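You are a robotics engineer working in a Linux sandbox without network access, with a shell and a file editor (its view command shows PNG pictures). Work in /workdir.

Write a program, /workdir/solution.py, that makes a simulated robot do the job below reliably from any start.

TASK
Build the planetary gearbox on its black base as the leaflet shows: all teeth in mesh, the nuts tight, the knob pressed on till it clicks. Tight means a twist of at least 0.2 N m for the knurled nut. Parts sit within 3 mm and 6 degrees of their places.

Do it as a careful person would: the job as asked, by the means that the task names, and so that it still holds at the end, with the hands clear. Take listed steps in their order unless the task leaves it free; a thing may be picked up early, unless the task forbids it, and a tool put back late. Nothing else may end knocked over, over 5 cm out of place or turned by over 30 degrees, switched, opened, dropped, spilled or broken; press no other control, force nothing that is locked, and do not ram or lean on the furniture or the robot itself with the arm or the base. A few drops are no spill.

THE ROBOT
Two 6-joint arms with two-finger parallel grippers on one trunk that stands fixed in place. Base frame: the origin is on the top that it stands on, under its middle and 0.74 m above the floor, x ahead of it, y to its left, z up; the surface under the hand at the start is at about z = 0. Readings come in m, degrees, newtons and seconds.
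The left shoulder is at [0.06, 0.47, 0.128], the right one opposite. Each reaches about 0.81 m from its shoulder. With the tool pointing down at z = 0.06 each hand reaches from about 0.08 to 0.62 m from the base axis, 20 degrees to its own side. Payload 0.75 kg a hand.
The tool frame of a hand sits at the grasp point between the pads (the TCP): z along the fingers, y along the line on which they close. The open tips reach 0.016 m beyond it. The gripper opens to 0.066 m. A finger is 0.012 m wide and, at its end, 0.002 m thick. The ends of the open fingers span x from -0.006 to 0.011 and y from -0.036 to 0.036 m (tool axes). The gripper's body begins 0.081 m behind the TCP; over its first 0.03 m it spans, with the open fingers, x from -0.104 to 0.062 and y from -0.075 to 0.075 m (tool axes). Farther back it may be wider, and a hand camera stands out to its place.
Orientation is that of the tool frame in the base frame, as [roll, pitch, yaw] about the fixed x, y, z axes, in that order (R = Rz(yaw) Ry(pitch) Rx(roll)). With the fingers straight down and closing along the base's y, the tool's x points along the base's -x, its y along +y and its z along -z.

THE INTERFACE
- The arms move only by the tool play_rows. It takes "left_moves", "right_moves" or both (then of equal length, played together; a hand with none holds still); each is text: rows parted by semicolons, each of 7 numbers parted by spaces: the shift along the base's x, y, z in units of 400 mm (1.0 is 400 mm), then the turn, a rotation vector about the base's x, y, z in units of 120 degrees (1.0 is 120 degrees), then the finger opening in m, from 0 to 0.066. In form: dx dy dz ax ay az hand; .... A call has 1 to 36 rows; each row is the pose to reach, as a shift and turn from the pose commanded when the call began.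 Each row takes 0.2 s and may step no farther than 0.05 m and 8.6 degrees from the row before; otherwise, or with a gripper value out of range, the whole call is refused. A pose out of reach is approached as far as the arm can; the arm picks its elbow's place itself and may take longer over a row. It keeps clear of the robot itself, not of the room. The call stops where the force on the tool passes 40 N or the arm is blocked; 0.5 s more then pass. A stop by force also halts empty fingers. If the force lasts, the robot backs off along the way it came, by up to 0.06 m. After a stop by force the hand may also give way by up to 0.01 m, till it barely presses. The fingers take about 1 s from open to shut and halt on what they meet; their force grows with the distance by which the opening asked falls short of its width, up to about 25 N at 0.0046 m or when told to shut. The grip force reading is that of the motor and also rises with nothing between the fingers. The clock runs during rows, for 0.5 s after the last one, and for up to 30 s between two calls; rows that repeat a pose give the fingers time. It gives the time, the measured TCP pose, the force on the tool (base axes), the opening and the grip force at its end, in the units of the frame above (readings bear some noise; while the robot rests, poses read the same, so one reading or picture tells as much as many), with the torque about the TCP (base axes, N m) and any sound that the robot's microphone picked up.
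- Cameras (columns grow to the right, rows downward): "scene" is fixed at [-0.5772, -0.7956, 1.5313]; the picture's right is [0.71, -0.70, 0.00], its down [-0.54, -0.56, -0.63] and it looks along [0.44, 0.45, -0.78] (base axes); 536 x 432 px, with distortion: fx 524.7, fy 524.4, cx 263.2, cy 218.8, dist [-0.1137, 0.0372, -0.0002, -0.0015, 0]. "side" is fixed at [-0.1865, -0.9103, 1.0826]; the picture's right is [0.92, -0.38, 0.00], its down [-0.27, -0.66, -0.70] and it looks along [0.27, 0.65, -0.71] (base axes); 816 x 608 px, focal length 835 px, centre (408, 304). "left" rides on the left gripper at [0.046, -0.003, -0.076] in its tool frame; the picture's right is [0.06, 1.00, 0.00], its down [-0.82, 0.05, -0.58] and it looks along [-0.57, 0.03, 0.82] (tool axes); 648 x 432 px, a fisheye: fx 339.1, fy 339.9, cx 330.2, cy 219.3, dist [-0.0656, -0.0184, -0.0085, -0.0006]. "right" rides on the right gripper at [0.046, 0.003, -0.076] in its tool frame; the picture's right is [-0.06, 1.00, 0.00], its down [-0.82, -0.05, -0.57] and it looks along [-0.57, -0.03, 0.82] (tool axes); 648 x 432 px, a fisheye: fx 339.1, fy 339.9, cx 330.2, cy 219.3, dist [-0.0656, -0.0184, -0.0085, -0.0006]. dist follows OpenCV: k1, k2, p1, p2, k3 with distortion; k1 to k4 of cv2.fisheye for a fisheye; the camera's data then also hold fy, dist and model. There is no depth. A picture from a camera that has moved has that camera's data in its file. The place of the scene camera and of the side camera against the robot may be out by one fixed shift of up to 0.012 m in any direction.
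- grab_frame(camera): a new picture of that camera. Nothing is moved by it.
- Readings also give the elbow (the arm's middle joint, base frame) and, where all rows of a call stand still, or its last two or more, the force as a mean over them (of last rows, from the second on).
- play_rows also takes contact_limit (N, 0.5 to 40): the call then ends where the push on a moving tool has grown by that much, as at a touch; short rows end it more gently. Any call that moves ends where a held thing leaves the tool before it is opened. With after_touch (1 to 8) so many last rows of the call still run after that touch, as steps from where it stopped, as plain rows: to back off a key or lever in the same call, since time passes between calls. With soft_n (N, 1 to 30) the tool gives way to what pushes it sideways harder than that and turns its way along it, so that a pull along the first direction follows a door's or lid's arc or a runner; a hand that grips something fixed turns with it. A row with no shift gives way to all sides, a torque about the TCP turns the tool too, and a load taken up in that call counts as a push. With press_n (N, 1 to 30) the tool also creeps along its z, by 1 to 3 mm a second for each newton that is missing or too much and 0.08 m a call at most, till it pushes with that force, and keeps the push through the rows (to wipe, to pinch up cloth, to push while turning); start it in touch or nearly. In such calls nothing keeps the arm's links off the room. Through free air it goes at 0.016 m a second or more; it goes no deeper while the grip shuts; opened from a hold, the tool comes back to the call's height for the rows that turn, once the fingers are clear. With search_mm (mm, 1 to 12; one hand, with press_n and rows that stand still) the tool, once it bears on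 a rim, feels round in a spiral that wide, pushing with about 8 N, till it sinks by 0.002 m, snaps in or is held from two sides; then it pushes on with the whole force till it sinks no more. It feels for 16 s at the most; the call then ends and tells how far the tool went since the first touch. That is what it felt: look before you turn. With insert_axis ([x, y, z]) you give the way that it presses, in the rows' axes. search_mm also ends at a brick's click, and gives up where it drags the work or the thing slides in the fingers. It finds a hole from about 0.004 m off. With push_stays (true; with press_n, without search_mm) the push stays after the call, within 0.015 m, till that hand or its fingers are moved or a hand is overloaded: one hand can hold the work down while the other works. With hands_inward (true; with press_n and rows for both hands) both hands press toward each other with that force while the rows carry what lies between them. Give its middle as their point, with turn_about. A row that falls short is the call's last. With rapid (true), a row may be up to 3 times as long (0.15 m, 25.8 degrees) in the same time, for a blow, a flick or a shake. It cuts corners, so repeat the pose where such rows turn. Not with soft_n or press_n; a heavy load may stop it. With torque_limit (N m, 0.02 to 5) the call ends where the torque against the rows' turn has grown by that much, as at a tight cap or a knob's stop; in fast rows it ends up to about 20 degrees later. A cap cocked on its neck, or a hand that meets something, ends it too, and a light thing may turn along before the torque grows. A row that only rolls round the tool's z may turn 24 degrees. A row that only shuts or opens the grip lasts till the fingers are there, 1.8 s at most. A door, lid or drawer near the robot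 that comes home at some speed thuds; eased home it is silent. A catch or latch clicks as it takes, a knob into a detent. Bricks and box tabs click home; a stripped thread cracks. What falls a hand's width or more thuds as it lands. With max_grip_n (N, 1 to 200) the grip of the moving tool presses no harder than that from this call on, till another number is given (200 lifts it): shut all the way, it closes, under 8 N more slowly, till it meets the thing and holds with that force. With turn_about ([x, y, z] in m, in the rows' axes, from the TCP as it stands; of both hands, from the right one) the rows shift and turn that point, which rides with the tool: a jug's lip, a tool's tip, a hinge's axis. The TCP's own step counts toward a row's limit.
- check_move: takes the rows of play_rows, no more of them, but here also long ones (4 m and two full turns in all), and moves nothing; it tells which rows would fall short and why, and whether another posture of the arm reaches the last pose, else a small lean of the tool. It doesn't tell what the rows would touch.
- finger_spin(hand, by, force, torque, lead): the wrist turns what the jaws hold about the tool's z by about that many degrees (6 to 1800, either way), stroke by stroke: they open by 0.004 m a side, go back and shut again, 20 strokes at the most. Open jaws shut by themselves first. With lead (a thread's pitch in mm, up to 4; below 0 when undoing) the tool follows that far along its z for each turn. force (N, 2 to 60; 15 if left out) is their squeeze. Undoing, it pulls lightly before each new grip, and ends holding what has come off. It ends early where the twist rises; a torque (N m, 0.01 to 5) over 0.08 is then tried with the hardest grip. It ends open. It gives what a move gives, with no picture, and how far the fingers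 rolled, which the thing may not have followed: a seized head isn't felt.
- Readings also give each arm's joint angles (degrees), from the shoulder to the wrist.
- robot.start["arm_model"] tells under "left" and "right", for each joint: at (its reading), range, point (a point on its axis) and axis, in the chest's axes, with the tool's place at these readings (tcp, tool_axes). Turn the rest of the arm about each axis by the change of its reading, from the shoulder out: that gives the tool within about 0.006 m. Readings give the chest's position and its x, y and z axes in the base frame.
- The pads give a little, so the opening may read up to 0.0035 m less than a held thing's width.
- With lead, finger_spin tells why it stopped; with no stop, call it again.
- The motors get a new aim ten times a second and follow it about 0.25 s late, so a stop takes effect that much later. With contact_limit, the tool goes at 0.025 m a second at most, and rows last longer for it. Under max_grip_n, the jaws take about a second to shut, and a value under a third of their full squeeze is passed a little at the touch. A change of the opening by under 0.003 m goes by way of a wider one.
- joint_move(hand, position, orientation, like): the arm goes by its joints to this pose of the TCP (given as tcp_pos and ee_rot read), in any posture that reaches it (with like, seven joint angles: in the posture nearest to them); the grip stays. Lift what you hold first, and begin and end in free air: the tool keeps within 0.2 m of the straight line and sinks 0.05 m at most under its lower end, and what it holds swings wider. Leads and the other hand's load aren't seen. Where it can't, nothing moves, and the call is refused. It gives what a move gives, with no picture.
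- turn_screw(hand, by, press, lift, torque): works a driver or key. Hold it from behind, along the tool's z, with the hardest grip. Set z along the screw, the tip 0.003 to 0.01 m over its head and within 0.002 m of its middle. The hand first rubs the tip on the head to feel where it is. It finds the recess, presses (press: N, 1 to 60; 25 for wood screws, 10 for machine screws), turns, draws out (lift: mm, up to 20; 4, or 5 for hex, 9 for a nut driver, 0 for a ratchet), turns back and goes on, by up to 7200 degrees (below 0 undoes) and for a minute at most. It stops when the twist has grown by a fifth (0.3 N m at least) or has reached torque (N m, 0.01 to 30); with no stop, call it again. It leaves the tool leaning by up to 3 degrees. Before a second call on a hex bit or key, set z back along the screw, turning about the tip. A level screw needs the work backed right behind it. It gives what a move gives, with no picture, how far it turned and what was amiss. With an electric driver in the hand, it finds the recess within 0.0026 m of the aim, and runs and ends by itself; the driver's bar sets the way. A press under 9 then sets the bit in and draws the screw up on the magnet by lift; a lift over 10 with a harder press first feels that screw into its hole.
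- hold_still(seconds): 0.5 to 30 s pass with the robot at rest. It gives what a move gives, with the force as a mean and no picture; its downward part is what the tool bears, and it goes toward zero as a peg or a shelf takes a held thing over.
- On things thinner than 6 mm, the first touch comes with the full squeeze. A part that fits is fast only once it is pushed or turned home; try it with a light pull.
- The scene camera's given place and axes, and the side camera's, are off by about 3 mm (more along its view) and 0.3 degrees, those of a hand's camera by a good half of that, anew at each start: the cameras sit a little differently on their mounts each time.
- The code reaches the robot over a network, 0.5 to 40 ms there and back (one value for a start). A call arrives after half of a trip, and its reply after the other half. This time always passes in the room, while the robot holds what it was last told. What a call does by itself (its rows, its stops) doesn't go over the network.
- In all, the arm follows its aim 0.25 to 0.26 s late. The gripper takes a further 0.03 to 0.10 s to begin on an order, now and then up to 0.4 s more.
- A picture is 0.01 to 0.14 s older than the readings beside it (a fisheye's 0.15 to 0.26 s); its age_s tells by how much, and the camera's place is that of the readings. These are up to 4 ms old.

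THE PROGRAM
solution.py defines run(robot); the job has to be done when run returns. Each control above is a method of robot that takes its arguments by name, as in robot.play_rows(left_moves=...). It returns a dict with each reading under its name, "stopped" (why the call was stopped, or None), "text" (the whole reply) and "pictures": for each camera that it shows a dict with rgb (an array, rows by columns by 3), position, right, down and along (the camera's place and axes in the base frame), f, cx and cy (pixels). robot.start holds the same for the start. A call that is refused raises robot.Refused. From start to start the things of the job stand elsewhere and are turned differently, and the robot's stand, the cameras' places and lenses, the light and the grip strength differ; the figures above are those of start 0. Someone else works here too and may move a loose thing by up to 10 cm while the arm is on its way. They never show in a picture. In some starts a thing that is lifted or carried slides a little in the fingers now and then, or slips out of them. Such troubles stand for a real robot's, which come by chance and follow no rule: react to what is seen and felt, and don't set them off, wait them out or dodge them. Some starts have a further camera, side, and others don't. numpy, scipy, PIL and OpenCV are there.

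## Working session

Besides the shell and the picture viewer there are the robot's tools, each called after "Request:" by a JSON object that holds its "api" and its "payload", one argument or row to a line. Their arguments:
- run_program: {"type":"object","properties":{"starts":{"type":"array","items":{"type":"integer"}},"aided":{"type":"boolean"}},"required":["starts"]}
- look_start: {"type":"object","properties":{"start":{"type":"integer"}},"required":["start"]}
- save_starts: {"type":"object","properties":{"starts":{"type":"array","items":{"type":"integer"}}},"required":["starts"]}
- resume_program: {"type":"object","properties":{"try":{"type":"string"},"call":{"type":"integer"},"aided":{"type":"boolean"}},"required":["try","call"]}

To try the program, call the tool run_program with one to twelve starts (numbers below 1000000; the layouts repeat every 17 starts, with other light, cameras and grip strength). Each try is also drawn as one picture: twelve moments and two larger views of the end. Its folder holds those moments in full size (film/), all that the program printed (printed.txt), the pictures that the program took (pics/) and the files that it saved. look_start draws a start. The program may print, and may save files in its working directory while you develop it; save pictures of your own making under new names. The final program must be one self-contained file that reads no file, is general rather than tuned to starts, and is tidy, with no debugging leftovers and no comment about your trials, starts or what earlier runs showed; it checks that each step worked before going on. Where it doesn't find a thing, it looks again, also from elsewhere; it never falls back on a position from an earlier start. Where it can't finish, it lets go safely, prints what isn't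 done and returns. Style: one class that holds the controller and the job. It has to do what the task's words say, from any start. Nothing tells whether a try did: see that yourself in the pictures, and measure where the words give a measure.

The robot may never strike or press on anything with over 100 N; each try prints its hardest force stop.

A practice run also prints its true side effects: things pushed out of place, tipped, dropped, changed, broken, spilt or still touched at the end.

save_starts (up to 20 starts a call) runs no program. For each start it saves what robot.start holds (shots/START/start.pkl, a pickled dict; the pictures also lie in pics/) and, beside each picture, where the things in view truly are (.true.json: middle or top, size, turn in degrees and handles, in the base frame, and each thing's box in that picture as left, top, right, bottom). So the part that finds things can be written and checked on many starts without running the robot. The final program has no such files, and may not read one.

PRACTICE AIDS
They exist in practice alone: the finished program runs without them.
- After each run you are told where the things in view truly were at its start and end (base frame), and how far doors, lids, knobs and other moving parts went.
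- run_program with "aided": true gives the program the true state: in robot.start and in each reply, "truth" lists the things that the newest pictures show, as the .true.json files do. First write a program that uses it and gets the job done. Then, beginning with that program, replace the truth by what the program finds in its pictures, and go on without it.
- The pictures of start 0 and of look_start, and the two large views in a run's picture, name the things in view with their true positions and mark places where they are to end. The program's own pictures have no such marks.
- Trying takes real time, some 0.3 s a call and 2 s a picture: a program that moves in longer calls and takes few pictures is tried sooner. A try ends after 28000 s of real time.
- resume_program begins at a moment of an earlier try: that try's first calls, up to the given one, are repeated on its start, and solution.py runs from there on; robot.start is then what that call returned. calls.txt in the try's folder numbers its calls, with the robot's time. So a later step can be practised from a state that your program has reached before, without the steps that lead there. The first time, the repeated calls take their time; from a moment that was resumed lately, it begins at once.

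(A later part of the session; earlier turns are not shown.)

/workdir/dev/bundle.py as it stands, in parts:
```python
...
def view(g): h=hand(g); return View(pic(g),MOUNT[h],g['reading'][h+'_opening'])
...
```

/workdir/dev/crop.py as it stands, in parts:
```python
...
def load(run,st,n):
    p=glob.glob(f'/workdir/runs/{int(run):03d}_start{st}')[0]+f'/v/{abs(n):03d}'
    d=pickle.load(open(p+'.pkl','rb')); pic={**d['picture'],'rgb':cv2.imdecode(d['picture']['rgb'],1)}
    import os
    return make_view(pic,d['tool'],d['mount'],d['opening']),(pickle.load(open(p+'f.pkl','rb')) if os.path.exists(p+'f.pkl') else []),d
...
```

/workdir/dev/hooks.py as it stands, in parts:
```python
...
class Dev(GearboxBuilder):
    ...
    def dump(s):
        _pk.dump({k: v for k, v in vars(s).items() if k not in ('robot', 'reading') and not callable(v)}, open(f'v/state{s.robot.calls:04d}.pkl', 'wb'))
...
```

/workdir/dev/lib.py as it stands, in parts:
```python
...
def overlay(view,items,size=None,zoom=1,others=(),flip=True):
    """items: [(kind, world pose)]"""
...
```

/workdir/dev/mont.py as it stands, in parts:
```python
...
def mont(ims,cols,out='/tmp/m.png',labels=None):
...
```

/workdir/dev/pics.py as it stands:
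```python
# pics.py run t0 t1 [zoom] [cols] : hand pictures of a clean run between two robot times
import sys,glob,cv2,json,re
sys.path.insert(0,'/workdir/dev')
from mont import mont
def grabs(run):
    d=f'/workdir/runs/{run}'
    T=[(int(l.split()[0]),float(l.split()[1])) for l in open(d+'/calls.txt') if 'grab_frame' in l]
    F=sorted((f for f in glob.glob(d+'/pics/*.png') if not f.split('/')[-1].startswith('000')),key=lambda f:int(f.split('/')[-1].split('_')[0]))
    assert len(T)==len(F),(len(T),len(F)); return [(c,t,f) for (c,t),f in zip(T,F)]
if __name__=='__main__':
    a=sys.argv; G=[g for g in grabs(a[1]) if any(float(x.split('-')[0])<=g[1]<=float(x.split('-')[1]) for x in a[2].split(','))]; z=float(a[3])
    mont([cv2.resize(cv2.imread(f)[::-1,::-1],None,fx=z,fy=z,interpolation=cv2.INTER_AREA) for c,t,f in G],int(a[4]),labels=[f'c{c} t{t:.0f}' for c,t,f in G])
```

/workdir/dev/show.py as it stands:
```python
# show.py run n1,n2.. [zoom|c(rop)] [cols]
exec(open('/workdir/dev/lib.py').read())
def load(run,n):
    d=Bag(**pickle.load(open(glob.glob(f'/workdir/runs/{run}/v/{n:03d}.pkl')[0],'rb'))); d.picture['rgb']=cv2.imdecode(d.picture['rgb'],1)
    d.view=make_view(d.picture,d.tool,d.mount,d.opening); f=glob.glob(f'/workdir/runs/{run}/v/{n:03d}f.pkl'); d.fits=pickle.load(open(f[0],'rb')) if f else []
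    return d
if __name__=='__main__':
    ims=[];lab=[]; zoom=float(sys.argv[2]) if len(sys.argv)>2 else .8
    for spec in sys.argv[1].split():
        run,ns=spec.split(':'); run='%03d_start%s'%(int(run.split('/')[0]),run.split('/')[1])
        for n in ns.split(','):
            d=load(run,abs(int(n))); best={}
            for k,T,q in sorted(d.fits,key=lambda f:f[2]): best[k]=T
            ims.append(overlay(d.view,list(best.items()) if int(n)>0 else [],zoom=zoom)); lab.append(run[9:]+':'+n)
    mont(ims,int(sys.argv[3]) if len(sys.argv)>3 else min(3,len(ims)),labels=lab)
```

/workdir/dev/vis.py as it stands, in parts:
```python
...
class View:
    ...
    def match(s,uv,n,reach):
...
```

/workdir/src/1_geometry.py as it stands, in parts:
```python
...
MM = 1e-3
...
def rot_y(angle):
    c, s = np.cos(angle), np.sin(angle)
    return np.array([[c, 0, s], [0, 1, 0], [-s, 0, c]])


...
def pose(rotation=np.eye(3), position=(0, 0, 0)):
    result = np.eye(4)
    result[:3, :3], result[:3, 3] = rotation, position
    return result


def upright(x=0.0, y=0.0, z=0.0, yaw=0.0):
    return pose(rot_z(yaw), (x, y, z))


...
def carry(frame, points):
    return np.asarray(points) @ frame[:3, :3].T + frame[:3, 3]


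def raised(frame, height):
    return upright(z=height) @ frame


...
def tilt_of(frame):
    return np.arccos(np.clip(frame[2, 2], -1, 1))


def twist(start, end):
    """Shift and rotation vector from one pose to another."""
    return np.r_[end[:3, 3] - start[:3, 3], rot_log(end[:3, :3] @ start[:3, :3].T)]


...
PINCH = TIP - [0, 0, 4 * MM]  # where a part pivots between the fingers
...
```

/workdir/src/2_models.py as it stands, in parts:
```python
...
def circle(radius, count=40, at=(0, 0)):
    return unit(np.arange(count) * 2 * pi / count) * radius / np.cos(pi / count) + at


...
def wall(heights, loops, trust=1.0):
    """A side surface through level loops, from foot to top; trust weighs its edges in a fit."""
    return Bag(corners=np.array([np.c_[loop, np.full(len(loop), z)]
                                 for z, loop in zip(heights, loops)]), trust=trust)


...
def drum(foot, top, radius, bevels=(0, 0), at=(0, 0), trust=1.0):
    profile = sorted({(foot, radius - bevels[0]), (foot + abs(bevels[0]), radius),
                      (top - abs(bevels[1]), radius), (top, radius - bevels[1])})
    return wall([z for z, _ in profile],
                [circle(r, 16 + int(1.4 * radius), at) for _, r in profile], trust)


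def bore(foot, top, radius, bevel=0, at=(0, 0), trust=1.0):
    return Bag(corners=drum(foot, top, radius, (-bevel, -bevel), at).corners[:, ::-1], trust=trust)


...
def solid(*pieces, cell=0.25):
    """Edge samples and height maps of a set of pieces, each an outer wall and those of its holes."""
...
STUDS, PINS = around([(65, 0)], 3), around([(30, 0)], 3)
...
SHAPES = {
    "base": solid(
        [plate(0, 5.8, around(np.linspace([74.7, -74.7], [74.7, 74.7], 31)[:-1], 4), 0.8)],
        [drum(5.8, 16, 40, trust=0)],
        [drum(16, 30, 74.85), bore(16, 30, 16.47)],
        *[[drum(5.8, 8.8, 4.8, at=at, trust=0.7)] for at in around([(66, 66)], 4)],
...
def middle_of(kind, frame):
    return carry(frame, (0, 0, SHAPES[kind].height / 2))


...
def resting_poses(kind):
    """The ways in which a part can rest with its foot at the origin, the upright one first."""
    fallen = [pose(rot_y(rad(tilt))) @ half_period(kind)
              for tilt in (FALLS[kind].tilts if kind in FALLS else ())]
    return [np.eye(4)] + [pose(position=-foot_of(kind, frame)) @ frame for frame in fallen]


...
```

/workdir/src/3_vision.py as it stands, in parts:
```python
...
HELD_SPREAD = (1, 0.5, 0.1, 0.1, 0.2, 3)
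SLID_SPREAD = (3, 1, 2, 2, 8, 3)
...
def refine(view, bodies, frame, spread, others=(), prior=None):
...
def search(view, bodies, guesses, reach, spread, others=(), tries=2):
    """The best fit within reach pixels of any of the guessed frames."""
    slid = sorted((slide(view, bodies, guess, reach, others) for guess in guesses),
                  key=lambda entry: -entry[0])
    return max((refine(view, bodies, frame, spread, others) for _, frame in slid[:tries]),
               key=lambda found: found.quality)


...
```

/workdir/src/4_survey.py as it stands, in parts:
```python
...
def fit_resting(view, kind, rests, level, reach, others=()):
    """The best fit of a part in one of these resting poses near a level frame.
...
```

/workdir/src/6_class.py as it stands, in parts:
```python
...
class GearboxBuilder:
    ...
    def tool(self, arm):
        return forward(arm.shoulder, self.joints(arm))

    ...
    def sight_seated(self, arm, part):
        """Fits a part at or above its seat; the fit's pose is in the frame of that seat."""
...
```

```bash
cd /workdir/dev && cat clean.py; cat > t_held7.py <<'E'
from clean import *
def trial(arm,view):
    held, pinch = arm.held, view.tool @ pose(position=PINCH)
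    body = [(held.kind, pose(position=-PINCH) @ held.pose)]
    freedom = np.array([1, 1, 1, 0.25, 1, 0.1])
    pivots = [pose(rot_y(angle)) for angle in rad(np.arange(-49, 50, 7))]
    trials = [([pinch], HELD_SPREAD, 0)] + [([raised(pinch, z * MM) @ pivot for pivot in pivots], SLID_SPREAD,0) for z in (-6, -3, 0, 3, 6)]
    out=[]
    for guesses, spread, doubt in trials:
        rough = search(view, body, guesses, 20, spread * freedom)
        found = refine(view, body, rough.pose, spread * freedom)
        move = twist(pinch, found.pose)
        out.append((found.quality - 5 * norm(move[:3]) - 0.1 * norm(move[3:]),found.pose@body[0][1]))
    return out[0],max(out[1:],key=lambda o:o[0])
ims=[]
for run,n in (('033_start129',155),('033_start131',108),('033_start123',135)):
    d=load(run,n); a,b=trial(d.arm,d.view)
    ims+=[overlay(d.view,[('nut',a[1])],480),overlay(d.view,[('nut',b[1])],480)]
mont(ims[0::2]+ims[1::2],3)
E
python t_held7.py
```

```text
from show import *
from pics import grabs
def cpic(f):
    j=json.load(open(f[:-4]+'.json')); j['rgb']=cv2.imread(f)[:,:,::-1].copy(); return j
def cview(run,call,opening,_m={}):
    G=grabs(run); f=[g[2] for g in G if g[0]==call][0]; hand=f.split('_')[-1][:-4]; p=cpic(f)
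    if (run,hand) not in _m: _m[run,hand]=fit_mount(cpic([g[2] for g in G if hand in g[2]][0]),MOUNT[hand],OPEN).pose
    return make_view(p,camera_pose(p)@inverse(MOUNT[hand]),_m[run,hand],opening)
```

View /tmp/m.png

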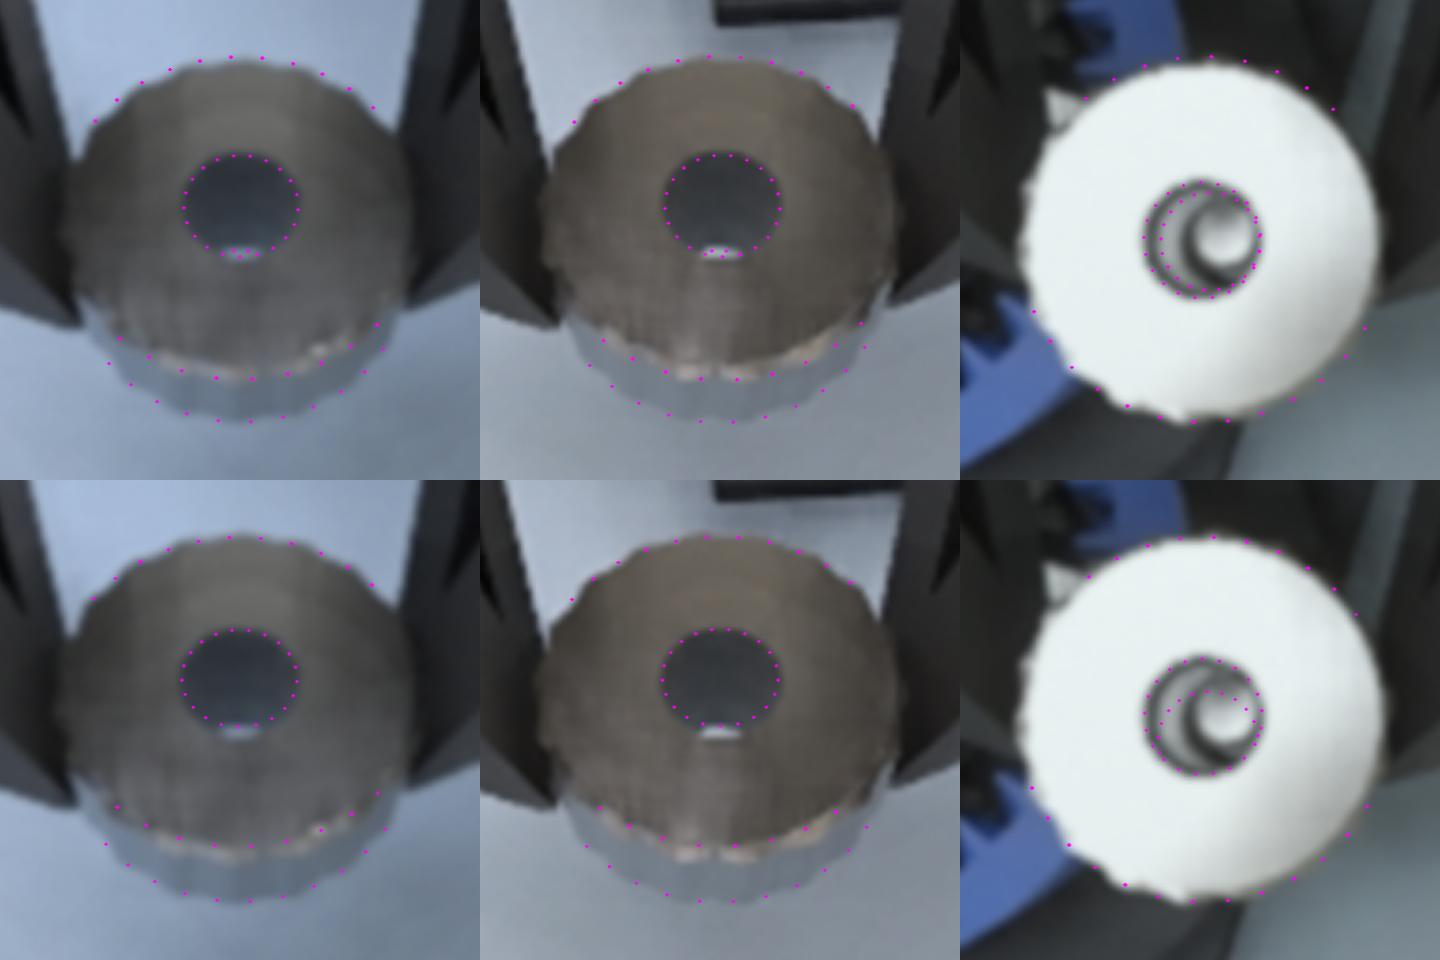

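```bash
cd /workdir/dev && cat t_nutmodel.py; echo ------; cat mk_nuts.py; echo -----; cat t_nutflip.py; sed -n 150,200p ../src/4_survey.py
```

```text
from show import *
import re, show
C={0:[],180:[]}
for run in sorted(glob.glob('/workdir/runs/02[0135]_*')):
    for l in open(run+'/dev.txt'):
        m=re.search(r'=sight_loose #(\d+) q0.[3-9]',l)
        if not m: continue
        n=int(m[1]); f=pickle.load(open(f'{run}/v/{n:03d}f.pkl','rb'))
        if f[0][0]!='nut': continue
        d=load(run.split('/')[-1],n); T=f[0][1]
        tr=[x for x in d.truth or [] if 'nut' in x['name'] and norm(x['centre']-T[:3,3])<.03]
        if not tr or tr[0]['tilt'] not in C: continue
        T=min([p.pose for p in d.loose],key=lambda p:norm((p-T)[:3,3]))
        C[tr[0]['tilt']].append((d.view,upright(*foot_of('nut',T))))
def test(rb=7.9,hb=6,tb=.6,tl=0,tt=.5,tk=.3,rk=12.8,H=15,rc=12.6):
    SHAPES['nut']=solid([drum(0, hb+1, rb, trust=tb), bore(0, hb+1, 5, trust=0)],
        [drum(hb, H, rk, trust=tk), bore(0, 16, 4.06)],
        [wall((H-1, H), (circle(6, 34), circle(rk, 34)), tt), bore(H-1, H, 5, trust=0)],
        [wall((hb-.2, hb+1), (circle(rc, 34), circle(6, 34)), tl), bore(hb, hb+1, 5, trust=0)])
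    Q={t:np.array([[search(v,[('nut',rest)],[L],40 if v.eye[2,3]>.12 else 12,RESTING_SPREAD).quality for rest in resting_poses('nut')[::3]] for v,L in c[::1 if t else 2]]) for t,c in C.items()}
    return ' | '.join('%d own %s margin %s'%(t,np.percentile(q[:,t//180],[0,50]),np.percentile(q[:,t//180]-q[:,1-t//180],[0,10,50])) for t,q in Q.items())
for k in eval(sys.argv[1]): print(k,test(**k),flush=True)
------
from show import *
out=[]
for run in sorted(glob.glob('/workdir/runs/02[3-6]_*')):
    run=run.split('/')[-1]
    for f in sorted(glob.glob(f'/workdir/runs/{run}/v/[0-9][0-9][0-9].pkl')):
        d=pickle.load(open(f,'rb')); eye=d['tool']@d['mount']
        for t in d['truth'] or []:
            if 'nut' in t['name'] and t['centre'][2]<.016:
                c=np.array(t['centre']); p=carry(inverse(eye),c); dist=norm(p)
                if dist<.42 and p[2]/dist>.75 and not (d['held'] and dist<.12): out.append((run,int(f[-7:-4]),c,t['tilt'],dist))
print(len(out)); pickle.dump(out,open('/tmp/nutviews.pkl','wb'))
from collections import Counter
print(Counter((round(o[3],-1),'close' if o[4]<.1 else 'mid' if o[4]<.17 else 'over' if o[4]<.28 else 'far') for o in out))
-----
from clean import *
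import re,os
from multiprocessing import Pool
def job(f):
    run=f.split('/')[-3]; n=int(f.split('/')[-1][:3]); raw=pickle.load(open(f,'rb')); out=[]
    T=[x for x in raw.get('truth') or [] if 'nut' in x['name'] and x['centre'][2]<.012 and (x['tilt']<3 or x['tilt']>177)]
    if not T or raw['held']: return []
    eye=(raw['tool']@raw['mount'])[:3,3]; d=None
    for x in T:
        c=np.array(x['centre']); dist=norm(eye-c)
        if dist>.33 or (x['tilt']<3 and dist>.17 and n%9): continue
        if d is None: d=load(run,n); top=table_map([d.view]); pk=peaks(colour_mask(top,'nut'),.014,.35,0)
        pk2=[p for p in pk if norm(p-c[:2])<.035]
        if not pk2: continue
        p=np.r_[min(pk2,key=lambda p:norm(p-c[:2])),.008]
        if lookup(d.view.clear,pixels_of(d.view,p))<.012*339/dist: continue
        R=resting_poses('nut'); F=[fit_resting(d.view,'nut',[r],upright(*p[:2]),25) for r in (R[0],R[3])]
        out.append((run,n,x['tilt']>90,p,dist,deg(np.arccos((eye-p)[2]/norm(eye-p))),F[0].quality,F[1].quality-.06))
    return out
if __name__=='__main__':
    fs=sorted(f for f in glob.glob('/workdir/runs/0[23][0-9]_*/v/[0-9][0-9][0-9].pkl'))
    S=sum(Pool(2).map(job,fs,20),[]); S=[s for s in S if max(s[-2:])>.25]; pickle.dump(S,open('/tmp/flip.pkl','wb'))
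    for inv in 0,1:
        for far in 0,1:
            print('inverted' if inv else 'upright','far' if far else 'near')
            for lo,hi in (0,8),(8,13),(13,18),(18,24),(24,32),(32,42),(42,80):
                x=np.array([s[-2]-s[-1] for s in S if s[2]==inv and (s[4]>.17)==far and lo<=s[5]<hi])
                if len(x): print(lo,hi,len(x),np.percentile(x,[0,10,50,90,100]))

def ends_look_alike(view, kind, place):
    """Seen from straight above, a nut on its head cannot be told from one on its foot."""
    sight = view.eye[:3, 3] - place
    return kind == "nut" and sight[2] > np.cos(rad(14)) * norm(sight)


def fit_resting(view, kind, rests, level, reach, others=()):
    """The best fit of a part in one of these resting poses near a level frame.

    A pose on its side has more ways to fit by chance, so it has to fit clearly better; a nut
    on its head shows only faint edges.
    """
    view, fits = view if LOOKS[kind].hue else tinted(view), []
    for rest in rests:
        on_side, faint = abs(rest[2, 2]) < 0.99, kind == "nut" and rest[2, 2] < -0.99
        turns = ([upright(yaw=yaw) for yaw in rad(np.arange(0, 360, 10))] if on_side
                 else turns_of(kind, 5))
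        fit = search(view, [(kind, rest)], [level @ turn for turn in turns], reach, RESTING_SPREAD,
                     others, tries=3)
        fits.append(Bag(kind=kind, pose=upright(*fit.pose[:3, 3], yaw_of(fit.pose)) @ rest,
                        quality=fit.quality - 0.05 * on_side + 0.06 * faint, perched=False))
    return max(fits, key=lambda fit: fit.quality)


def spot_parts(views, top, room, lost=None):
    """The parts on the table in these views, whose map is top; a lost kind may have fallen over."""
    found = []
    for kind, look in LOOKS.items():
        outer, inner = np.array(look.patch) * MM
        for place in peaks(room.free & colour_mask(top, kind), outer, 0.35, inner)[:30]:
            place = np.r_[place, 0.008]
            showing = [view for view in views
                       if lookup(view.clear, pixels_of(view, place))
                       > 0.6 * outer * view.lens.focal[0] / norm(view.eye[:3, 3] - place)
                       and not (kind == lost and ends_look_alike(view, kind, place))]
            fits = []
            for view in sorted(showing, key=lambda view: norm(view.eye[:3, 3] - place))[:2]:
                foot = point_at(view, pixels_of(view, place), 0.4 * SHAPES[kind].height)
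                fits.append(fit_resting(view, kind, resting_poses(kind)[:None if kind == lost else 1],
                                        upright(*foot[:2]), int(6 / view.eye[2, 3])))
            found += sorted(fits, key=lambda fit: fit.quality)[-1:]
    parts = []
    for part in sorted(found, key=lambda part: -part.quality + 0.05 * (part.kind == "nut")):
        least = 0.3 if part.kind in ("nut", lost) else 0.38
        if part.quality > least and not any(overlap(part, other) for other in parts):
            parts.append(part)
    return parts


def tumbles(kind):
```

```bash
cd /workdir/dev && cat > t_held8.py <<'E'
from clean import *
import re,copy
from multiprocessing import Pool
KIND=sys.argv[1]
if len(sys.argv)>2: exec(sys.argv[2])
def trial(arm,view):
    held, pinch = arm.held, view.tool @ pose(position=PINCH)
    body = [(held.kind, pose(position=-PINCH) @ held.pose)]
    freedom = np.array([1, 1, 1, 0.25, 1, 0.1])
    pivots = [pose(rot_y(angle)) for angle in rad(np.arange(-49, 50, 7))]
    trials = [([pinch], HELD_SPREAD), ([raised(pinch,z*MM) for z in (-6,-3,0,3,6)],(3,1,2,.1,.2,3))] + [([raised(pinch, z * MM) @ pivot for pivot in pivots], SLID_SPREAD) for z in (-6, -3, 0, 3, 6)]
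    out=[]
    for guesses, spread in trials:
        rough = search(view, body, guesses, 20, spread * freedom)
        found = refine(view, body, rough.pose, spread * freedom)
        move = twist(pinch, found.pose)
        out.append((found.quality - 5 * norm(move[:3]) - 0.1 * norm(move[3:]),move[2]*1e3,deg(norm(move[3:])),deg(tilt_of(found.pose@body[0][1]))))
    return out[0],out[1],max(out[2:])
J=[]
for f in sorted(glob.glob('/workdir/runs/0[23]*/dev.txt')):
    run=f.split('/')[-2]; kind=None
    if int(run[:3])<21 or run=='025_start14': continue
    for l in open(f):
        m=re.match(r'\s*fit_part t=\S+ c=\S+ (.*)',l)
        if m: kind=m[1].strip()
        m=re.search(r'=sight_held\S* #(\d+) q(\S+)/\S+ (.*) gap',l)
        if m and kind==KIND: J.append((run,int(m[1])))
def job(j):
    d=load(*j); 
    P=d.view.tool@d.arm.held.pose; s=d.view.eye[:3,3]-P[:3,3]; ax=deg(np.arccos(s@P[:3,2]/norm(s)))
    tr=[(norm(np.array(x['centre'])-middle_of(KIND,P)),x['tilt']) for x in d.truth or [] if KIND in x['name']]
    if not tr or min(tr)[0]>.02 or min(tr)[1]>60 or ax>90: return
    a,t,b=trial(d.arm,d.view)
    return j,ax,a,t,b,min(tr)[1]
R=[r for r in Pool(2).map(job,J) if r]; print(len(R))
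pickle.dump(R,open('/tmp/h8.pkl','wb'))
for j,ax,a,t,b,tr in sorted(R,key=lambda r:max(r[2][0],r[3][0])-r[4][0]):
    if b[2]>3.5 and (b[0]-max(a[0],t[0])>.05 or abs(a[3]-tr)>5): print(*j,'ax%.0f'%ax,'gain %.3f piv %.0f | tilts same %.0f slid %.0f true %d | dz %.1f %.1f tgain %.2f'%(b[0]-max(a[0],t[0]),b[2],a[3],b[3],tr,t[1],b[1],t[0]-a[0]),'REAL' if abs(b[3]-tr)<abs(a[3]-tr) else '')
E
python t_held8.py nut
```

```text
448
021_start23 128 ax39 gain 0.216 piv 12 | tilts same 0 slid 12 true 16 | dz 6.0 1.5 tgain -0.04 REAL
033_start123 260 ax2 gain 0.209 piv 27 | tilts same 3 slid 30 true 29 | dz -3.0 1.7 tgain -0.06 REAL
026_start13 236 ax3 gain 0.170 piv 8 | tilts same 4 slid 4 true 2 | dz 0.2 0.8 tgain 0.00 
033_start128 133 ax32 gain 0.146 piv 10 | tilts same 1 slid 11 true 13 | dz 5.1 2.0 tgain 0.07 REAL
021_start15 136 ax25 gain 0.143 piv 10 | tilts same 8 slid 2 true 1 | dz 3.3 6.9 tgain 0.02 REAL
033_start128 110 ax24 gain 0.138 piv 15 | tilts same 1 slid 16 true 15 | dz 10.1 4.7 tgain 0.10 REAL
021_start15 134 ax32 gain 0.124 piv 4 | tilts same 3 slid 1 true 1 | dz 1.5 2.8 tgain -0.00 REAL
021_start15 137 ax25 gain 0.123 piv 10 | tilts same 1 slid 11 true 9 | dz 2.9 9.3 tgain 0.08 REAL
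021_start16 140 ax47 gain 0.117 piv 5 | tilts same 0 slid 4 true 3 | dz 0.8 -0.1 tgain -0.01 REAL
033_start123 235 ax3 gain 0.111 piv 11 | tilts same 2 slid 9 true 1 | dz 0.6 1.9 tgain -0.03 
033_start129 155 ax24 gain 0.110 piv 5 | tilts same 0 slid 5 true 0 | dz -4.2 -1.0 tgain 0.05 
021_start15 176 ax22 gain 0.107 piv 8 | tilts same 1 slid 9 true 5 | dz 2.4 6.1 tgain 0.05 REAL
021_start15 132 ax35 gain 0.099 piv 4 | tilts same 3 slid 1 true 1 | dz 1.4 2.5 tgain 0.02 REAL
033_start123 210 ax2 gain 0.097 piv 7 | tilts same 2 slid 5 true 2 | dz -2.9 -1.6 tgain 0.02 
021_start15 197 ax21 gain 0.095 piv 6 | tilts same 0 slid 6 true 3 | dz 1.1 4.1 tgain 0.04 REAL
032_start110 59 ax27 gain 0.091 piv 6 | tilts same 1 slid 6 true 6 | dz 3.7 1.2 tgain 0.01 REAL
026_start13 148 ax23 gain 0.088 piv 6 | tilts same 0 slid 6 true 0 | dz -1.6 -1.5 tgain 0.03 
021_start15 196 ax22 gain 0.085 piv 7 | tilts same 0 slid 7 true 3 | dz 1.4 5.6 tgain 0.03 
023_start41 110 ax22 gain 0.083 piv 6 | tilts same 0 slid 6 true 1 | dz -1.5 -1.8 tgain 0.02 
023_start6 144 ax35 gain 0.083 piv 9 | tilts same 1 slid 9 true 4 | dz -1.0 1.6 tgain 0.00 
026_start2 112 ax38 gain 0.082 piv 5 | tilts same 1 slid 4 true 1 | dz -2.3 -1.4 tgain 0.13 
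026_start13 162 ax22 gain 0.081 piv 6 | tilts same 1 slid 5 true 0 | dz -2.0 2.3 tgain -0.00 
021_start15 177 ax22 gain 0.079 piv 5 | tilts same 1 slid 5 true 1 | dz -1.8 1.8 tgain 0.06 
026_start2 94 ax22 gain 0.075 piv 7 | tilts same 0 slid 7 true 1 | dz -5.9 -2.0 tgain -0.01 
021_start9 132 ax2 gain 0.073 piv 4 | tilts same 1 slid 5 true 1 | dz -1.0 -0.8 tgain 0.01 
021_start11 130 ax24 gain 0.072 piv 7 | tilts same 1 slid 6 true 0 | dz -5.0 -1.4 tgain 0.00 
021_start15 130 ax38 gain 0.070 piv 4 | tilts same 2 slid 2 true 1 | dz 0.7 2.9 tgain 0.00 REAL
021_start15 178 ax22 gain 0.070 piv 6 | tilts same 2 slid 7 true 2 | dz -1.3 2.6 tgain 0.03 
033_start122 135 ax24 gain 0.070 piv 5 | tilts same 0 slid 5 true 1 | dz -3.8 -0.7 tgain 0.08 
021_start15 238 ax24 gain 0.069 piv 4 | tilts same 0 slid 4 true 0 | dz 4.5 7.0 tgain -0.00 
033_start131 108 ax24 gain 0.066 piv 5 | tilts same 0 slid 5 true 0 | dz -3.9 -0.7 tgain 0.05 
033_start123 94 ax24 gain 0.065 piv 5 | tilts same 0 slid 5 true 0 | dz -4.1 -1.2 tgain 0.04 
033_start123 185 ax3 gain 0.065 piv 12 | tilts same 2 slid 11 true 1 | dz 0.9 2.5 tgain -0.02 
023_start6 145 ax37 gain 0.063 piv 6 | tilts same 1 slid 6 true 1 | dz -4.5 -1.0 tgain 0.05 
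026_start13 161 ax22 gain 0.062 piv 6 | tilts same 0 slid 6 true 1 | dz -2.0 -2.1 tgain -0.00 
021_start11 95 ax23 gain 0.062 piv 5 | tilts same 0 slid 5 true 0 | dz -4.8 -1.3 tgain 0.04 
023_start44 132 ax24 gain 0.060 piv 4 | tilts same 1 slid 4 true 1 | dz -4.5 -2.2 tgain 0.04 
023_start41 91 ax23 gain 0.060 piv 5 | tilts same 1 slid 6 true 1 | dz -6.2 -2.8 tgain 0.04 
032_start41 55 ax28 gain 0.060 piv 6 | tilts same 0 slid 6 true 5 | dz 1.1 1.4 tgain 0.02 REAL
033_start123 115 ax24 gain 0.059 piv 5 | tilts same 1 slid 4 true 1 | dz -4.8 -1.6 tgain 0.06 
021_start11 96 ax23 gain 0.058 piv 5 | tilts same 0 slid 5 true 1 | dz -4.7 -1.4 tgain 0.06 
033_start126 103 ax23 gain 0.057 piv 5 | tilts same 0 slid 5 true 0 | dz -4.0 -0.9 tgain 0.02 
026_start13 147 ax23 gain 0.056 piv 5 | tilts same 0 slid 4 true 0 | dz -5.0 -1.7 tgain 0.06 
033_start130 123 ax25 gain 0.056 piv 5 | tilts same 1 slid 4 true 1 | dz -1.3 -1.6 tgain 0.02 
021_start15 191 ax23 gain 0.055 piv 5 | tilts same 0 slid 5 true 2 | dz 2.7 5.3 tgain 0.10 
021_start11 113 ax24 gain 0.055 piv 5 | tilts same 1 slid 6 true 0 | dz -4.7 -1.1 tgain 0.06 
021_start15 240 ax24 gain 0.053 piv 5 | tilts same 1 slid 6 true 1 | dz 4.9 7.6 tgain 0.01 
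032_start41 34 ax23 gain 0.052 piv 5 | tilts same 0 slid 5 true 0 | dz -3.5 -0.7 tgain 0.06 
033_start123 135 ax2 gain 0.052 piv 7 | tilts same 2 slid 5 true 2 | dz -2.1 -1.4 tgain 0.04 
023_start36 93 ax23 gain 0.051 piv 5 | tilts same 0 slid 5 true 0 | dz -5.4 -2.5 tgain 0.04 
021_start15 236 ax24 gain 0.051 piv 4 | tilts same 0 slid 3 true 0 | dz 3.6 6.3 tgain 0.04 
033_start123 160 ax2 gain 0.051 piv 8 | tilts same 2 slid 7 true 2 | dz -1.5 -0.9 tgain 0.05 
033_start129 138 ax29 gain 0.030 piv 4 | tilts same 1 slid 5 true 6 | dz 2.7 -0.3 tgain 0.08 REAL
021_start9 130 ax6 gain 0.028 piv 6 | tilts same 0 slid 6 true 9 | dz 1.3 0.9 tgain 0.02 REAL
033_start129 158 ax28 gain 0.016 piv 4 | tilts same 1 slid 4 true 7 | dz 4.4 1.7 tgain -0.00 REAL
033_start128 158 ax32 gain 0.014 piv 4 | tilts same 1 slid 5 true 7 | dz 4.8 1.2 tgain 0.08 REAL
033_start129 137 ax29 gain 0.005 piv 4 | tilts same 1 slid 4 true 6 | dz 0.1 -0.1 tgain -0.02 REAL
```

```bash
cd /workdir/dev && cat > t_held9.py <<'E'
from clean import *
import re,copy
from multiprocessing import Pool
R=pickle.load(open('/tmp/h8.pkl','rb'))
# all real slides, and a sample of the others whose prior is right
real=[r for r in R if abs(r[2][3]-r[5])>6]; calm=[r for r in R if abs(r[2][3]-r[5])<2 and r[0][0]!='021_start15']
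calm=[r for r in calm if r[1]<14]+[r for r in calm if r[1]>=14][::4]
D={r[0]:load(*r[0]) for r in real+calm}
def model(rk=13,tk=.3,bev=(0,0),rt=13,tt=.25,rb=4.06,Hb=16,H=15.5,hb=6,lowtrust=None):
    SHAPES['nut']=solid([drum(0, 7, 8.2, trust=0.6), bore(0, 7, 5, trust=0)],
        [drum(hb, H, rk, bev, trust=tk), bore(0, Hb, rb)],
        [wall((14, H), (circle(6, 34), circle(rt, 34)), tt), bore(14, 15, 5, trust=0)])
    if lowtrust is not None:
        s=SHAPES['nut']; m=(s.point[:,2]<1e-4)&(norm(s.point[:,:2],axis=1)<.0045); s.length[m]*=lowtrust
def job(r):
    d=D[r[0]]; held,view=d.arm.held,d.view; pinch=view.tool @ pose(position=PINCH)
    body = [(held.kind, pose(position=-PINCH) @ held.pose)]
    freedom = np.array([1, 1, 1, 0.25, 1, 0.1])
    pivots = [pose(rot_y(angle)) for angle in rad(np.arange(-49, 50, 7))]
    trials = [([pinch], HELD_SPREAD)] + [([raised(pinch, z * MM) @ pivot for pivot in pivots], SLID_SPREAD) for z in (-6, -3, 0, 3, 6)]
    out=[]
    for guesses, spread in trials:
        rough = search(view, body, guesses, 20, spread * freedom)
        found = refine(view, body, rough.pose, spread * freedom)
        move = twist(pinch, found.pose)
        out.append((found.quality - 5 * norm(move[:3]) - 0.1 * norm(move[3:]),move[2]*1e3,deg(norm(move[3:])),deg(tilt_of(found.pose@body[0][1]))))
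    b=max(out[1:]); return r[1],b[0]-out[0][0],b[1],b[2],b[3]-r[5],out[0][0]
print(len(real),len(calm))
for k in eval(sys.argv[1]):
    model(**k)
    with Pool(2) as p: X=np.array(p.map(job,real+calm))
    A,B=X[:len(real)],X[len(real):]
    print(k,'\n  real gains',np.sort(A[:,1]),'err',abs(A[:,4]).max())
    for lo,hi in (0,14),(14,27),(27,90):
        x=B[(B[:,0]>=lo)&(B[:,0]<hi)]; print('  ',lo,hi,len(x),'q',np.median(x[:,5]).round(2),'gain',np.percentile(x[:,1],[50,90,100]),'piv',np.percentile(x[:,3],[50,90,100]),'dz',np.percentile(x[:,2],[10,50,90]),flush=True)
E
time python t_held9.py "[{},dict(rk=12.6,rt=12.4),dict(rk=12.8,bev=(0,.5),rt=12.3),dict(rk=12.6,rt=12.4,lowtrust=.1),dict(lowtrust=.1)]"
```

```text
8 86
{} 
  real gains [0.02 0.05 0.16 0.21 0.21 0.21 0.22 0.24] err 4.241447908974754
   0 14 24 q 0.51 gain [0.03 0.11 0.12] piv [ 3.05  8.16 11.73] dz [-3.8  -0.86  1.71]
   14 27 34 q 0.41 gain [0.06 0.12 0.15] piv [4.51 5.51 7.45] dz [-2.44 -1.15  0.64]
   27 90 28 q 0.51 gain [0.03 0.1  0.12] piv [1.61 3.07 5.6 ] dz [-0.99 -0.42  0.57]
{'rk': 12.6, 'rt': 12.4} 
  real gains [0.06 0.08 0.15 0.16 0.17 0.19 0.2  0.24] err 2.81673259747346
   0 14 24 q 0.54 gain [0.03 0.13 0.18] piv [1.15 2.66 5.97] dz [-0.75  0.34  3.07]
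   14 27 34 q 0.45 gain [0.04 0.1  0.16] piv [2.74 4.04 6.25] dz [-0.81  0.66  2.1 ]
   27 90 28 q 0.5 gain [0.02 0.05 0.13] piv [1.59 3.1  5.02] dz [-0.39  0.42  1.45]
{'rk': 12.8, 'bev': (0, 0.5), 'rt': 12.3} 
  real gains [0.1  0.12 0.13 0.2  0.25 0.25 0.26 0.33] err 2.9309648202965732
   0 14 24 q 0.51 gain [0.04 0.11 0.17] piv [0.92 2.22 6.26] dz [-0.22  0.86  3.6 ]
   14 27 34 q 0.51 gain [0.02 0.05 0.24] piv [1.   2.06 4.07] dz [-0.34  0.42  1.84]
   27 90 28 q 0.55 gain [0.01 0.05 0.09] piv [0.59 1.64 4.16] dz [-0.52  0.16  1.18]
{'rk': 12.6, 'rt': 12.4, 'lowtrust': 0.1} 
  real gains [0.07 0.09 0.14 0.17 0.18 0.18 0.23 0.25] err 9.40322969152838
   0 14 24 q 0.56 gain [0.05 0.12 0.15] piv [ 3.05  7.15 11.89] dz [-0.93  0.06  3.25]
   14 27 34 q 0.45 gain [0.04 0.09 0.19] piv [3.35 4.04 6.51] dz [-0.47  0.68  1.95]
   27 90 28 q 0.5 gain [0.02 0.05 0.13] piv [1.59 3.1  5.02] dz [-0.39  0.42  1.45]
{'lowtrust': 0.1} 
  real gains [0.02 0.03 0.17 0.21 0.22 0.22 0.24 0.28] err 6.490674581899759
   0 14 24 q 0.55 gain [0.03 0.12 0.16] piv [ 5.95 10.14 18.6 ] dz [-3.37 -1.46  1.52]
   14 27 34 q 0.41 gain [0.07 0.11 0.14] piv [4.62 5.52 7.46] dz [-2.45 -1.04  0.27]
   27 90 28 q 0.51 gain [0.03 0.1  0.12] piv [1.6  3.07 5.6 ] dz [-0.99 -0.42  0.57]
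real	0m52.594s
user	1m39.055s
sys	0m2.191s
```

```bash
cd /workdir/dev && time python t_held9.py "[dict(rk=12.9,bev=(0,.6),rt=12.3),dict(rk=13,bev=(0,.7),rt=12.3),dict(rk=13,bev=(0,.7),rt=12.3,H=16),dict(rk=12.9,bev=(0,.7),rt=12.2,H=16),dict(rk=13,bev=(0,.9),rt=12.1,H=16),dict(rk=13,bev=(0,.5),rt=12.5),dict(rk=12.8,bev=(0,.6),rt=12.2,H=16)]"
```

```text
8 86
{'rk': 12.9, 'bev': (0, 0.6), 'rt': 12.3} 
  real gains [0.09 0.13 0.14 0.21 0.23 0.25 0.26 0.32] err 3.00991006363975
   0 14 24 q 0.51 gain [0.04 0.1  0.15] piv [1.03 2.12 6.05] dz [-0.03  1.35  4.02]
   14 27 34 q 0.51 gain [0.01 0.04 0.22] piv [0.58 1.6  3.34] dz [-0.85 -0.03  1.55]
   27 90 28 q 0.57 gain [0.01 0.04 0.09] piv [0.53 1.81 3.55] dz [-0.79  0.03  1.06]
{'rk': 13, 'bev': (0, 0.7), 'rt': 12.3} 
  real gains [0.07 0.13 0.13 0.2  0.2  0.25 0.26 0.32] err 2.9366648242355273
   0 14 24 q 0.51 gain [0.03 0.12 0.14] piv [1.08 4.31 7.14] dz [-0.07  0.78  3.85]
   14 27 34 q 0.51 gain [0.01 0.05 0.21] piv [0.39 1.32 3.08] dz [-1.19 -0.35  1.35]
   27 90 28 q 0.57 gain [0.01 0.04 0.09] piv [0.57 1.61 3.17] dz [-0.97 -0.19  0.8 ]
{'rk': 13, 'bev': (0, 0.7), 'rt': 12.3, 'H': 16} 
  real gains [0.06 0.18 0.18 0.2  0.24 0.26 0.29 0.29] err 3.904242031733814
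   0 14 24 q 0.52 gain [0.02 0.13 0.16] piv [1.17 3.38 6.34] dz [-0.35  0.82  3.55]
   14 27 34 q 0.49 gain [0.02 0.06 0.13] piv [1.36 2.57 3.24] dz [-1.12 -0.15  1.21]
   27 90 28 q 0.59 gain [0.03 0.09 0.17] piv [0.89 1.78 2.39] dz [-1.14 -0.57  0.76]
{'rk': 12.9, 'bev': (0, 0.7), 'rt': 12.2, 'H': 16} 
  real gains [0.07 0.16 0.19 0.24 0.26 0.28 0.3  0.31] err 6.302132218203985
   0 14 24 q 0.51 gain [0.04 0.12 0.18] piv [1.39 4.46 7.25] dz [0.09 1.33 4.16]
   14 27 34 q 0.51 gain [0.01 0.07 0.16] piv [0.82 1.7  2.85] dz [-0.96  0.08  1.55]
   27 90 28 q 0.59 gain [0.02 0.06 0.12] piv [0.82 1.64 2.57] dz [-0.92 -0.23  1.15]
{'rk': 13, 'bev': (0, 0.9), 'rt': 12.1, 'H': 16} 
  real gains [0.05 0.15 0.18 0.2  0.24 0.24 0.3  0.3 ] err 4.103274262860358
   0 14 24 q 0.49 gain [0.04 0.14 0.2 ] piv [1.5  5.79 7.28] dz [0.22 1.68 4.49]
   14 27 34 q 0.51 gain [0.02 0.06 0.18] piv [0.62 0.92 2.04] dz [-0.81 -0.03  1.43]
   27 90 28 q 0.58 gain [0.01 0.05 0.11] piv [0.53 1.12 1.82] dz [-0.94 -0.33  0.95]
{'rk': 13, 'bev': (0, 0.5), 'rt': 12.5} 
  real gains [0.08 0.14 0.14 0.18 0.21 0.21 0.23 0.3 ] err 4.907974082836134
   0 14 24 q 0.52 gain [0.02 0.08 0.13] piv [1.16 5.45 6.96] dz [-0.97  0.74  3.06]
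   14 27 34 q 0.48 gain [0.03 0.07 0.14] piv [1.69 2.5  4.28] dz [-1.38 -0.41  1.12]
   27 90 28 q 0.57 gain [0.01 0.05 0.11] piv [0.48 1.55 3.66] dz [-1.09 -0.39  0.74]
{'rk': 12.8, 'bev': (0, 0.6), 'rt': 12.2, 'H': 16} 
  real gains [0.09 0.17 0.18 0.22 0.27 0.3  0.3  0.32] err 2.9143215375702125
   0 14 24 q 0.5 gain [0.03 0.12 0.2 ] piv [1.46 4.65 7.3 ] dz [0.21 1.16 4.23]
   14 27 34 q 0.52 gain [0.02 0.06 0.19] piv [1.27 2.11 3.5 ] dz [-0.6   0.29  1.7 ]
   27 90 28 q 0.58 gain [0.02 0.06 0.14] piv [1.04 2.06 2.53] dz [-0.82 -0.01  1.2 ]
real	1m13.206s
user	2m18.907s
sys	0m2.343s
```

```bash
cd /workdir/dev && cat t_empty.py t_spot.py; cat > t_nutmodel2.py <<'E'
from clean import *
import re,copy
from multiprocessing import Pool
exec(re.search(r'def model.*?(?=def job)',open('t_held9.py').read(),re.S)[0])
S=pickle.load(open('/tmp/flip.pkl','rb')); S=[s for s in S if s[2]]+[s for s in S if not s[2]][::3]
class B(GearboxBuilder):
    def __init__(s,d): vars(s).update(d=d,base=d.base,built=d.built,rotor=[],loose=d.loose)
    def look(s,arm): return s.d.view
def flip(s):
    d=load(s[0],s[1]); R=resting_poses('nut'); F=[fit_resting(d.view,'nut',[r],upright(*s[3][:2]),25).quality for r in R]
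    return s[2],s[4],s[5],*F
J=[]
for f in sorted(glob.glob('/workdir/runs/0[23]*/dev.txt')):
    run=f.split('/')[-2]; kind=None
    if int(run[:3])<25 or run=='025_start14': continue
    for l in open(f):
        m=re.match(r'\s*fit_part t=\S+ c=\S+ (.*)',l)
        if m: kind=m[1].strip()
        m=re.search(r'=sight_seated\S* #(\d+)',l)
        if m and kind=='nut': J.append((run,int(m[1])))
J=J[::5]
def seated(j):
    d=load(*j); b=B(d); out=[]
    stud=min(STUDS*MM,key=lambda s:norm(carry(d.base,np.r_[s,0])[:2]-d.tool[:2,3]))
    for st in STUDS*MM:
        part=Bag(kind='nut',pose=upright(*st,.084)); c=(d.base@part.pose)[:3,3]
        tr=[x for x in d.truth or [] if 'nut' in x['name'] and norm(x['centre']-c)<.03]
        known=any(norm(p.pose[:2,3]-st)<.012 for p in d.built)
        b.built=[p for p in d.built if norm(p.pose[:2,3]-st)>.012]
        if (st==stud).all() and tr:
            f=b.sight_seated(d.arm,part); out.append((1,f.quality,(f.pose[2,3]-(tr[0]['centre'][2]-.092))*1e3))
        elif not tr and not known:
            f=b.sight_seated(d.arm,part); out.append((0,f.quality,0))
    return out
print(len(S),len(J))
for k in eval(sys.argv[1]):
    model(**k); print(k)
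    with Pool(2) as p: X=np.array(p.map(flip,S)); Y=np.array(sum(p.map(seated,J),[]))
    for inv in 0,1:
        for far in 0,1:
            for lo,hi in (0,14),(14,90):
                x=X[(X[:,0]==inv)&((X[:,1]>.17)==far)&(X[:,2]>=lo)&(X[:,2]<hi)][:,3:]
                if len(x):
                    own=x[:,3*inv]; print('  inv',inv,'far',far,lo,len(x),'own',np.percentile(own,[0,10,50]),'vs flip',np.percentile(own-x[:,3-3*inv],[0,10,50]),'vs side',np.percentile(own-x[:,1:3].max(1),[0,10,50]))
    y=Y[Y[:,0]==1]; print('  seated',len(y),'q',np.percentile(y[:,1],[0,2,10,50]),'dz',np.percentile(y[:,2],[0,2,10,50,90,98,100]),'empty',np.percentile(Y[Y[:,0]==0][:,1],[50,90,100]),flush=True)
E
time python t_nutmodel2.py "[{},dict(rk=12.9,bev=(0,.6),rt=12.3)]"
```

```text
exec(open('/workdir/dev/cases.py').read())
TP=collections.defaultdict(list); FP=collections.defaultdict(list)
def q(d,kind,seat,screens):
    B=[T for k,T,_ in d.fits if k=='base'][0]
    turns=turns_of(kind,6) if LOOKS[kind].period==30 else [np.eye(4)]
    sc=[('base',B)]+[(p.kind,B@p.pose) for p in screens]
    return max(refine(d.view,alone(kind),B@seat@t@upright(z=z),(0.1,0.1,3,0.5,0.5,5),sc).quality for z in (0,.004,.008,.012) for t in turns)
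for f in sorted(glob.glob('/workdir/runs/021_*/dev.txt')):
    run=f.split('/')[-2]; last=[]
    for l in open(f):
        if l.startswith(' fit_part'): last.append(None)
        m=re.match(r'  =inspect\S* #(\d+)',l)
        if m: last[-1]=int(m[1])
    D=[load(run,n) for n in last if n]
    if run.endswith('t6'): D.append(load(run,84))
    for a,b in zip(D,D[1:]+[None]):
        p=a.built[-1]; TP[p.kind].append(q(a,p.kind,p.pose,a.built[:-1]))
        if b: p=b.built[-1]; FP[p.kind].append(q(a,p.kind,p.pose,a.built))
for k in TP: print(k,np.sort(TP[k])[:5],np.sort(FP[k])[::-1][:5])
exec(open('/workdir/dev/lib.py').read())
ALL,_=pickle.load(open('/tmp/cal.pkl','rb')); RES={}
for n in map(int,sys.argv[1:]):
    S=oldshots(f'010_start{n}'); E,base,M=ALL[n]; t0=time.time()
    V=[make_view(x.picture,forward(SHOULDERS[x.hand]+E[x.hand][6:],backward(SHOULDERS[x.hand],x.tool)+E[x.hand][:6]),M[x.hand],OPEN) for x in S]
    top=table_map(V); room=measure_room(top,base); t1=time.time(); P=spot_parts(V,top,room); T=truth(n)
    ok=lambda p,k,t:p.kind==k and norm(p.pose[:2,3]-t[:2,3])<.018
    print(n,'%.1f %.1f'%(t1-t0,time.time()-t1),'leaflet cells',((room.heights>0)&(room.heights<1)&(GRID_X>.3)).sum(),'missed',[(k,t[:2,3]) for k,t in T if not any(ok(p,k,t) for p in P)],'extra',[(p.kind,p.pose[:2,3],round(float(p.quality),2)) for p in P if not any(ok(p,k,t) for k,t in T)])
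    print('     nuts',[round(float(p.quality),2) for p in P if p.kind=='nut'],'planets',[round(float(p.quality),2) for p in P if p.kind=='planet'])
    pickle.dump((base,room,P),open(f'/tmp/scene{n}.pkl','wb'))
141 122
{}
  inv 0 far 0 0 7 own [0.3  0.3  0.33] vs flip [-0.12 -0.11 -0.02] vs side [0.1  0.11 0.12]
  inv 0 far 0 14 52 own [0.4  0.52 0.63] vs flip [0.11 0.19 0.28] vs side [0.08 0.22 0.33]
  inv 0 far 1 14 28 own [0.28 0.43 0.55] vs flip [-0.02  0.12  0.23] vs side [-0.07  0.1   0.21]
  inv 1 far 0 0 8 own [0.38 0.44 0.51] vs flip [0.05 0.07 0.13] vs side [0.18 0.21 0.25]
  inv 1 far 0 14 27 own [0.48 0.54 0.63] vs flip [0.15 0.18 0.27] vs side [0.23 0.28 0.39]
  inv 1 far 1 14 19 own [0.58 0.6  0.63] vs flip [0.09 0.1  0.18] vs side [0.16 0.17 0.25]
  seated 115 q [0.32 0.35 0.39 0.52] dz [-3.19 -2.53 -2.18 -1.22 -0.12  0.3   0.87] empty [0.09 0.18 0.25]
{'rk': 12.9, 'bev': (0, 0.6), 'rt': 12.3}
  inv 0 far 0 0 7 own [0.39 0.39 0.42] vs flip [0.02 0.03 0.06] vs side [0.18 0.19 0.22]
  inv 0 far 0 14 52 own [0.3  0.43 0.55] vs flip [0.05 0.11 0.19] vs side [0.05 0.12 0.22]
  inv 0 far 1 14 28 own [0.22 0.4  0.47] vs flip [-0.09  0.06  0.14] vs side [-0.14  0.07  0.17]
  inv 1 far 0 0 8 own [0.43 0.46 0.54] vs flip [0.03 0.05 0.14] vs side [0.17 0.18 0.26]
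  inv 1 far 0 14 27 own [0.46 0.55 0.61] vs flip [0.14 0.17 0.22] vs side [0.18 0.25 0.33]
  inv 1 far 1 14 19 own [0.58 0.6  0.65] vs flip [0.15 0.19 0.22] vs side [0.19 0.21 0.26]
  seated 115 q [0.37 0.39 0.43 0.51] dz [-2.52 -1.91 -1.39 -0.29  0.8   1.45  2.39] empty [0.1  0.2  0.29]
real	1m23.331s
user	2m36.793s
sys	0m3.146s
```

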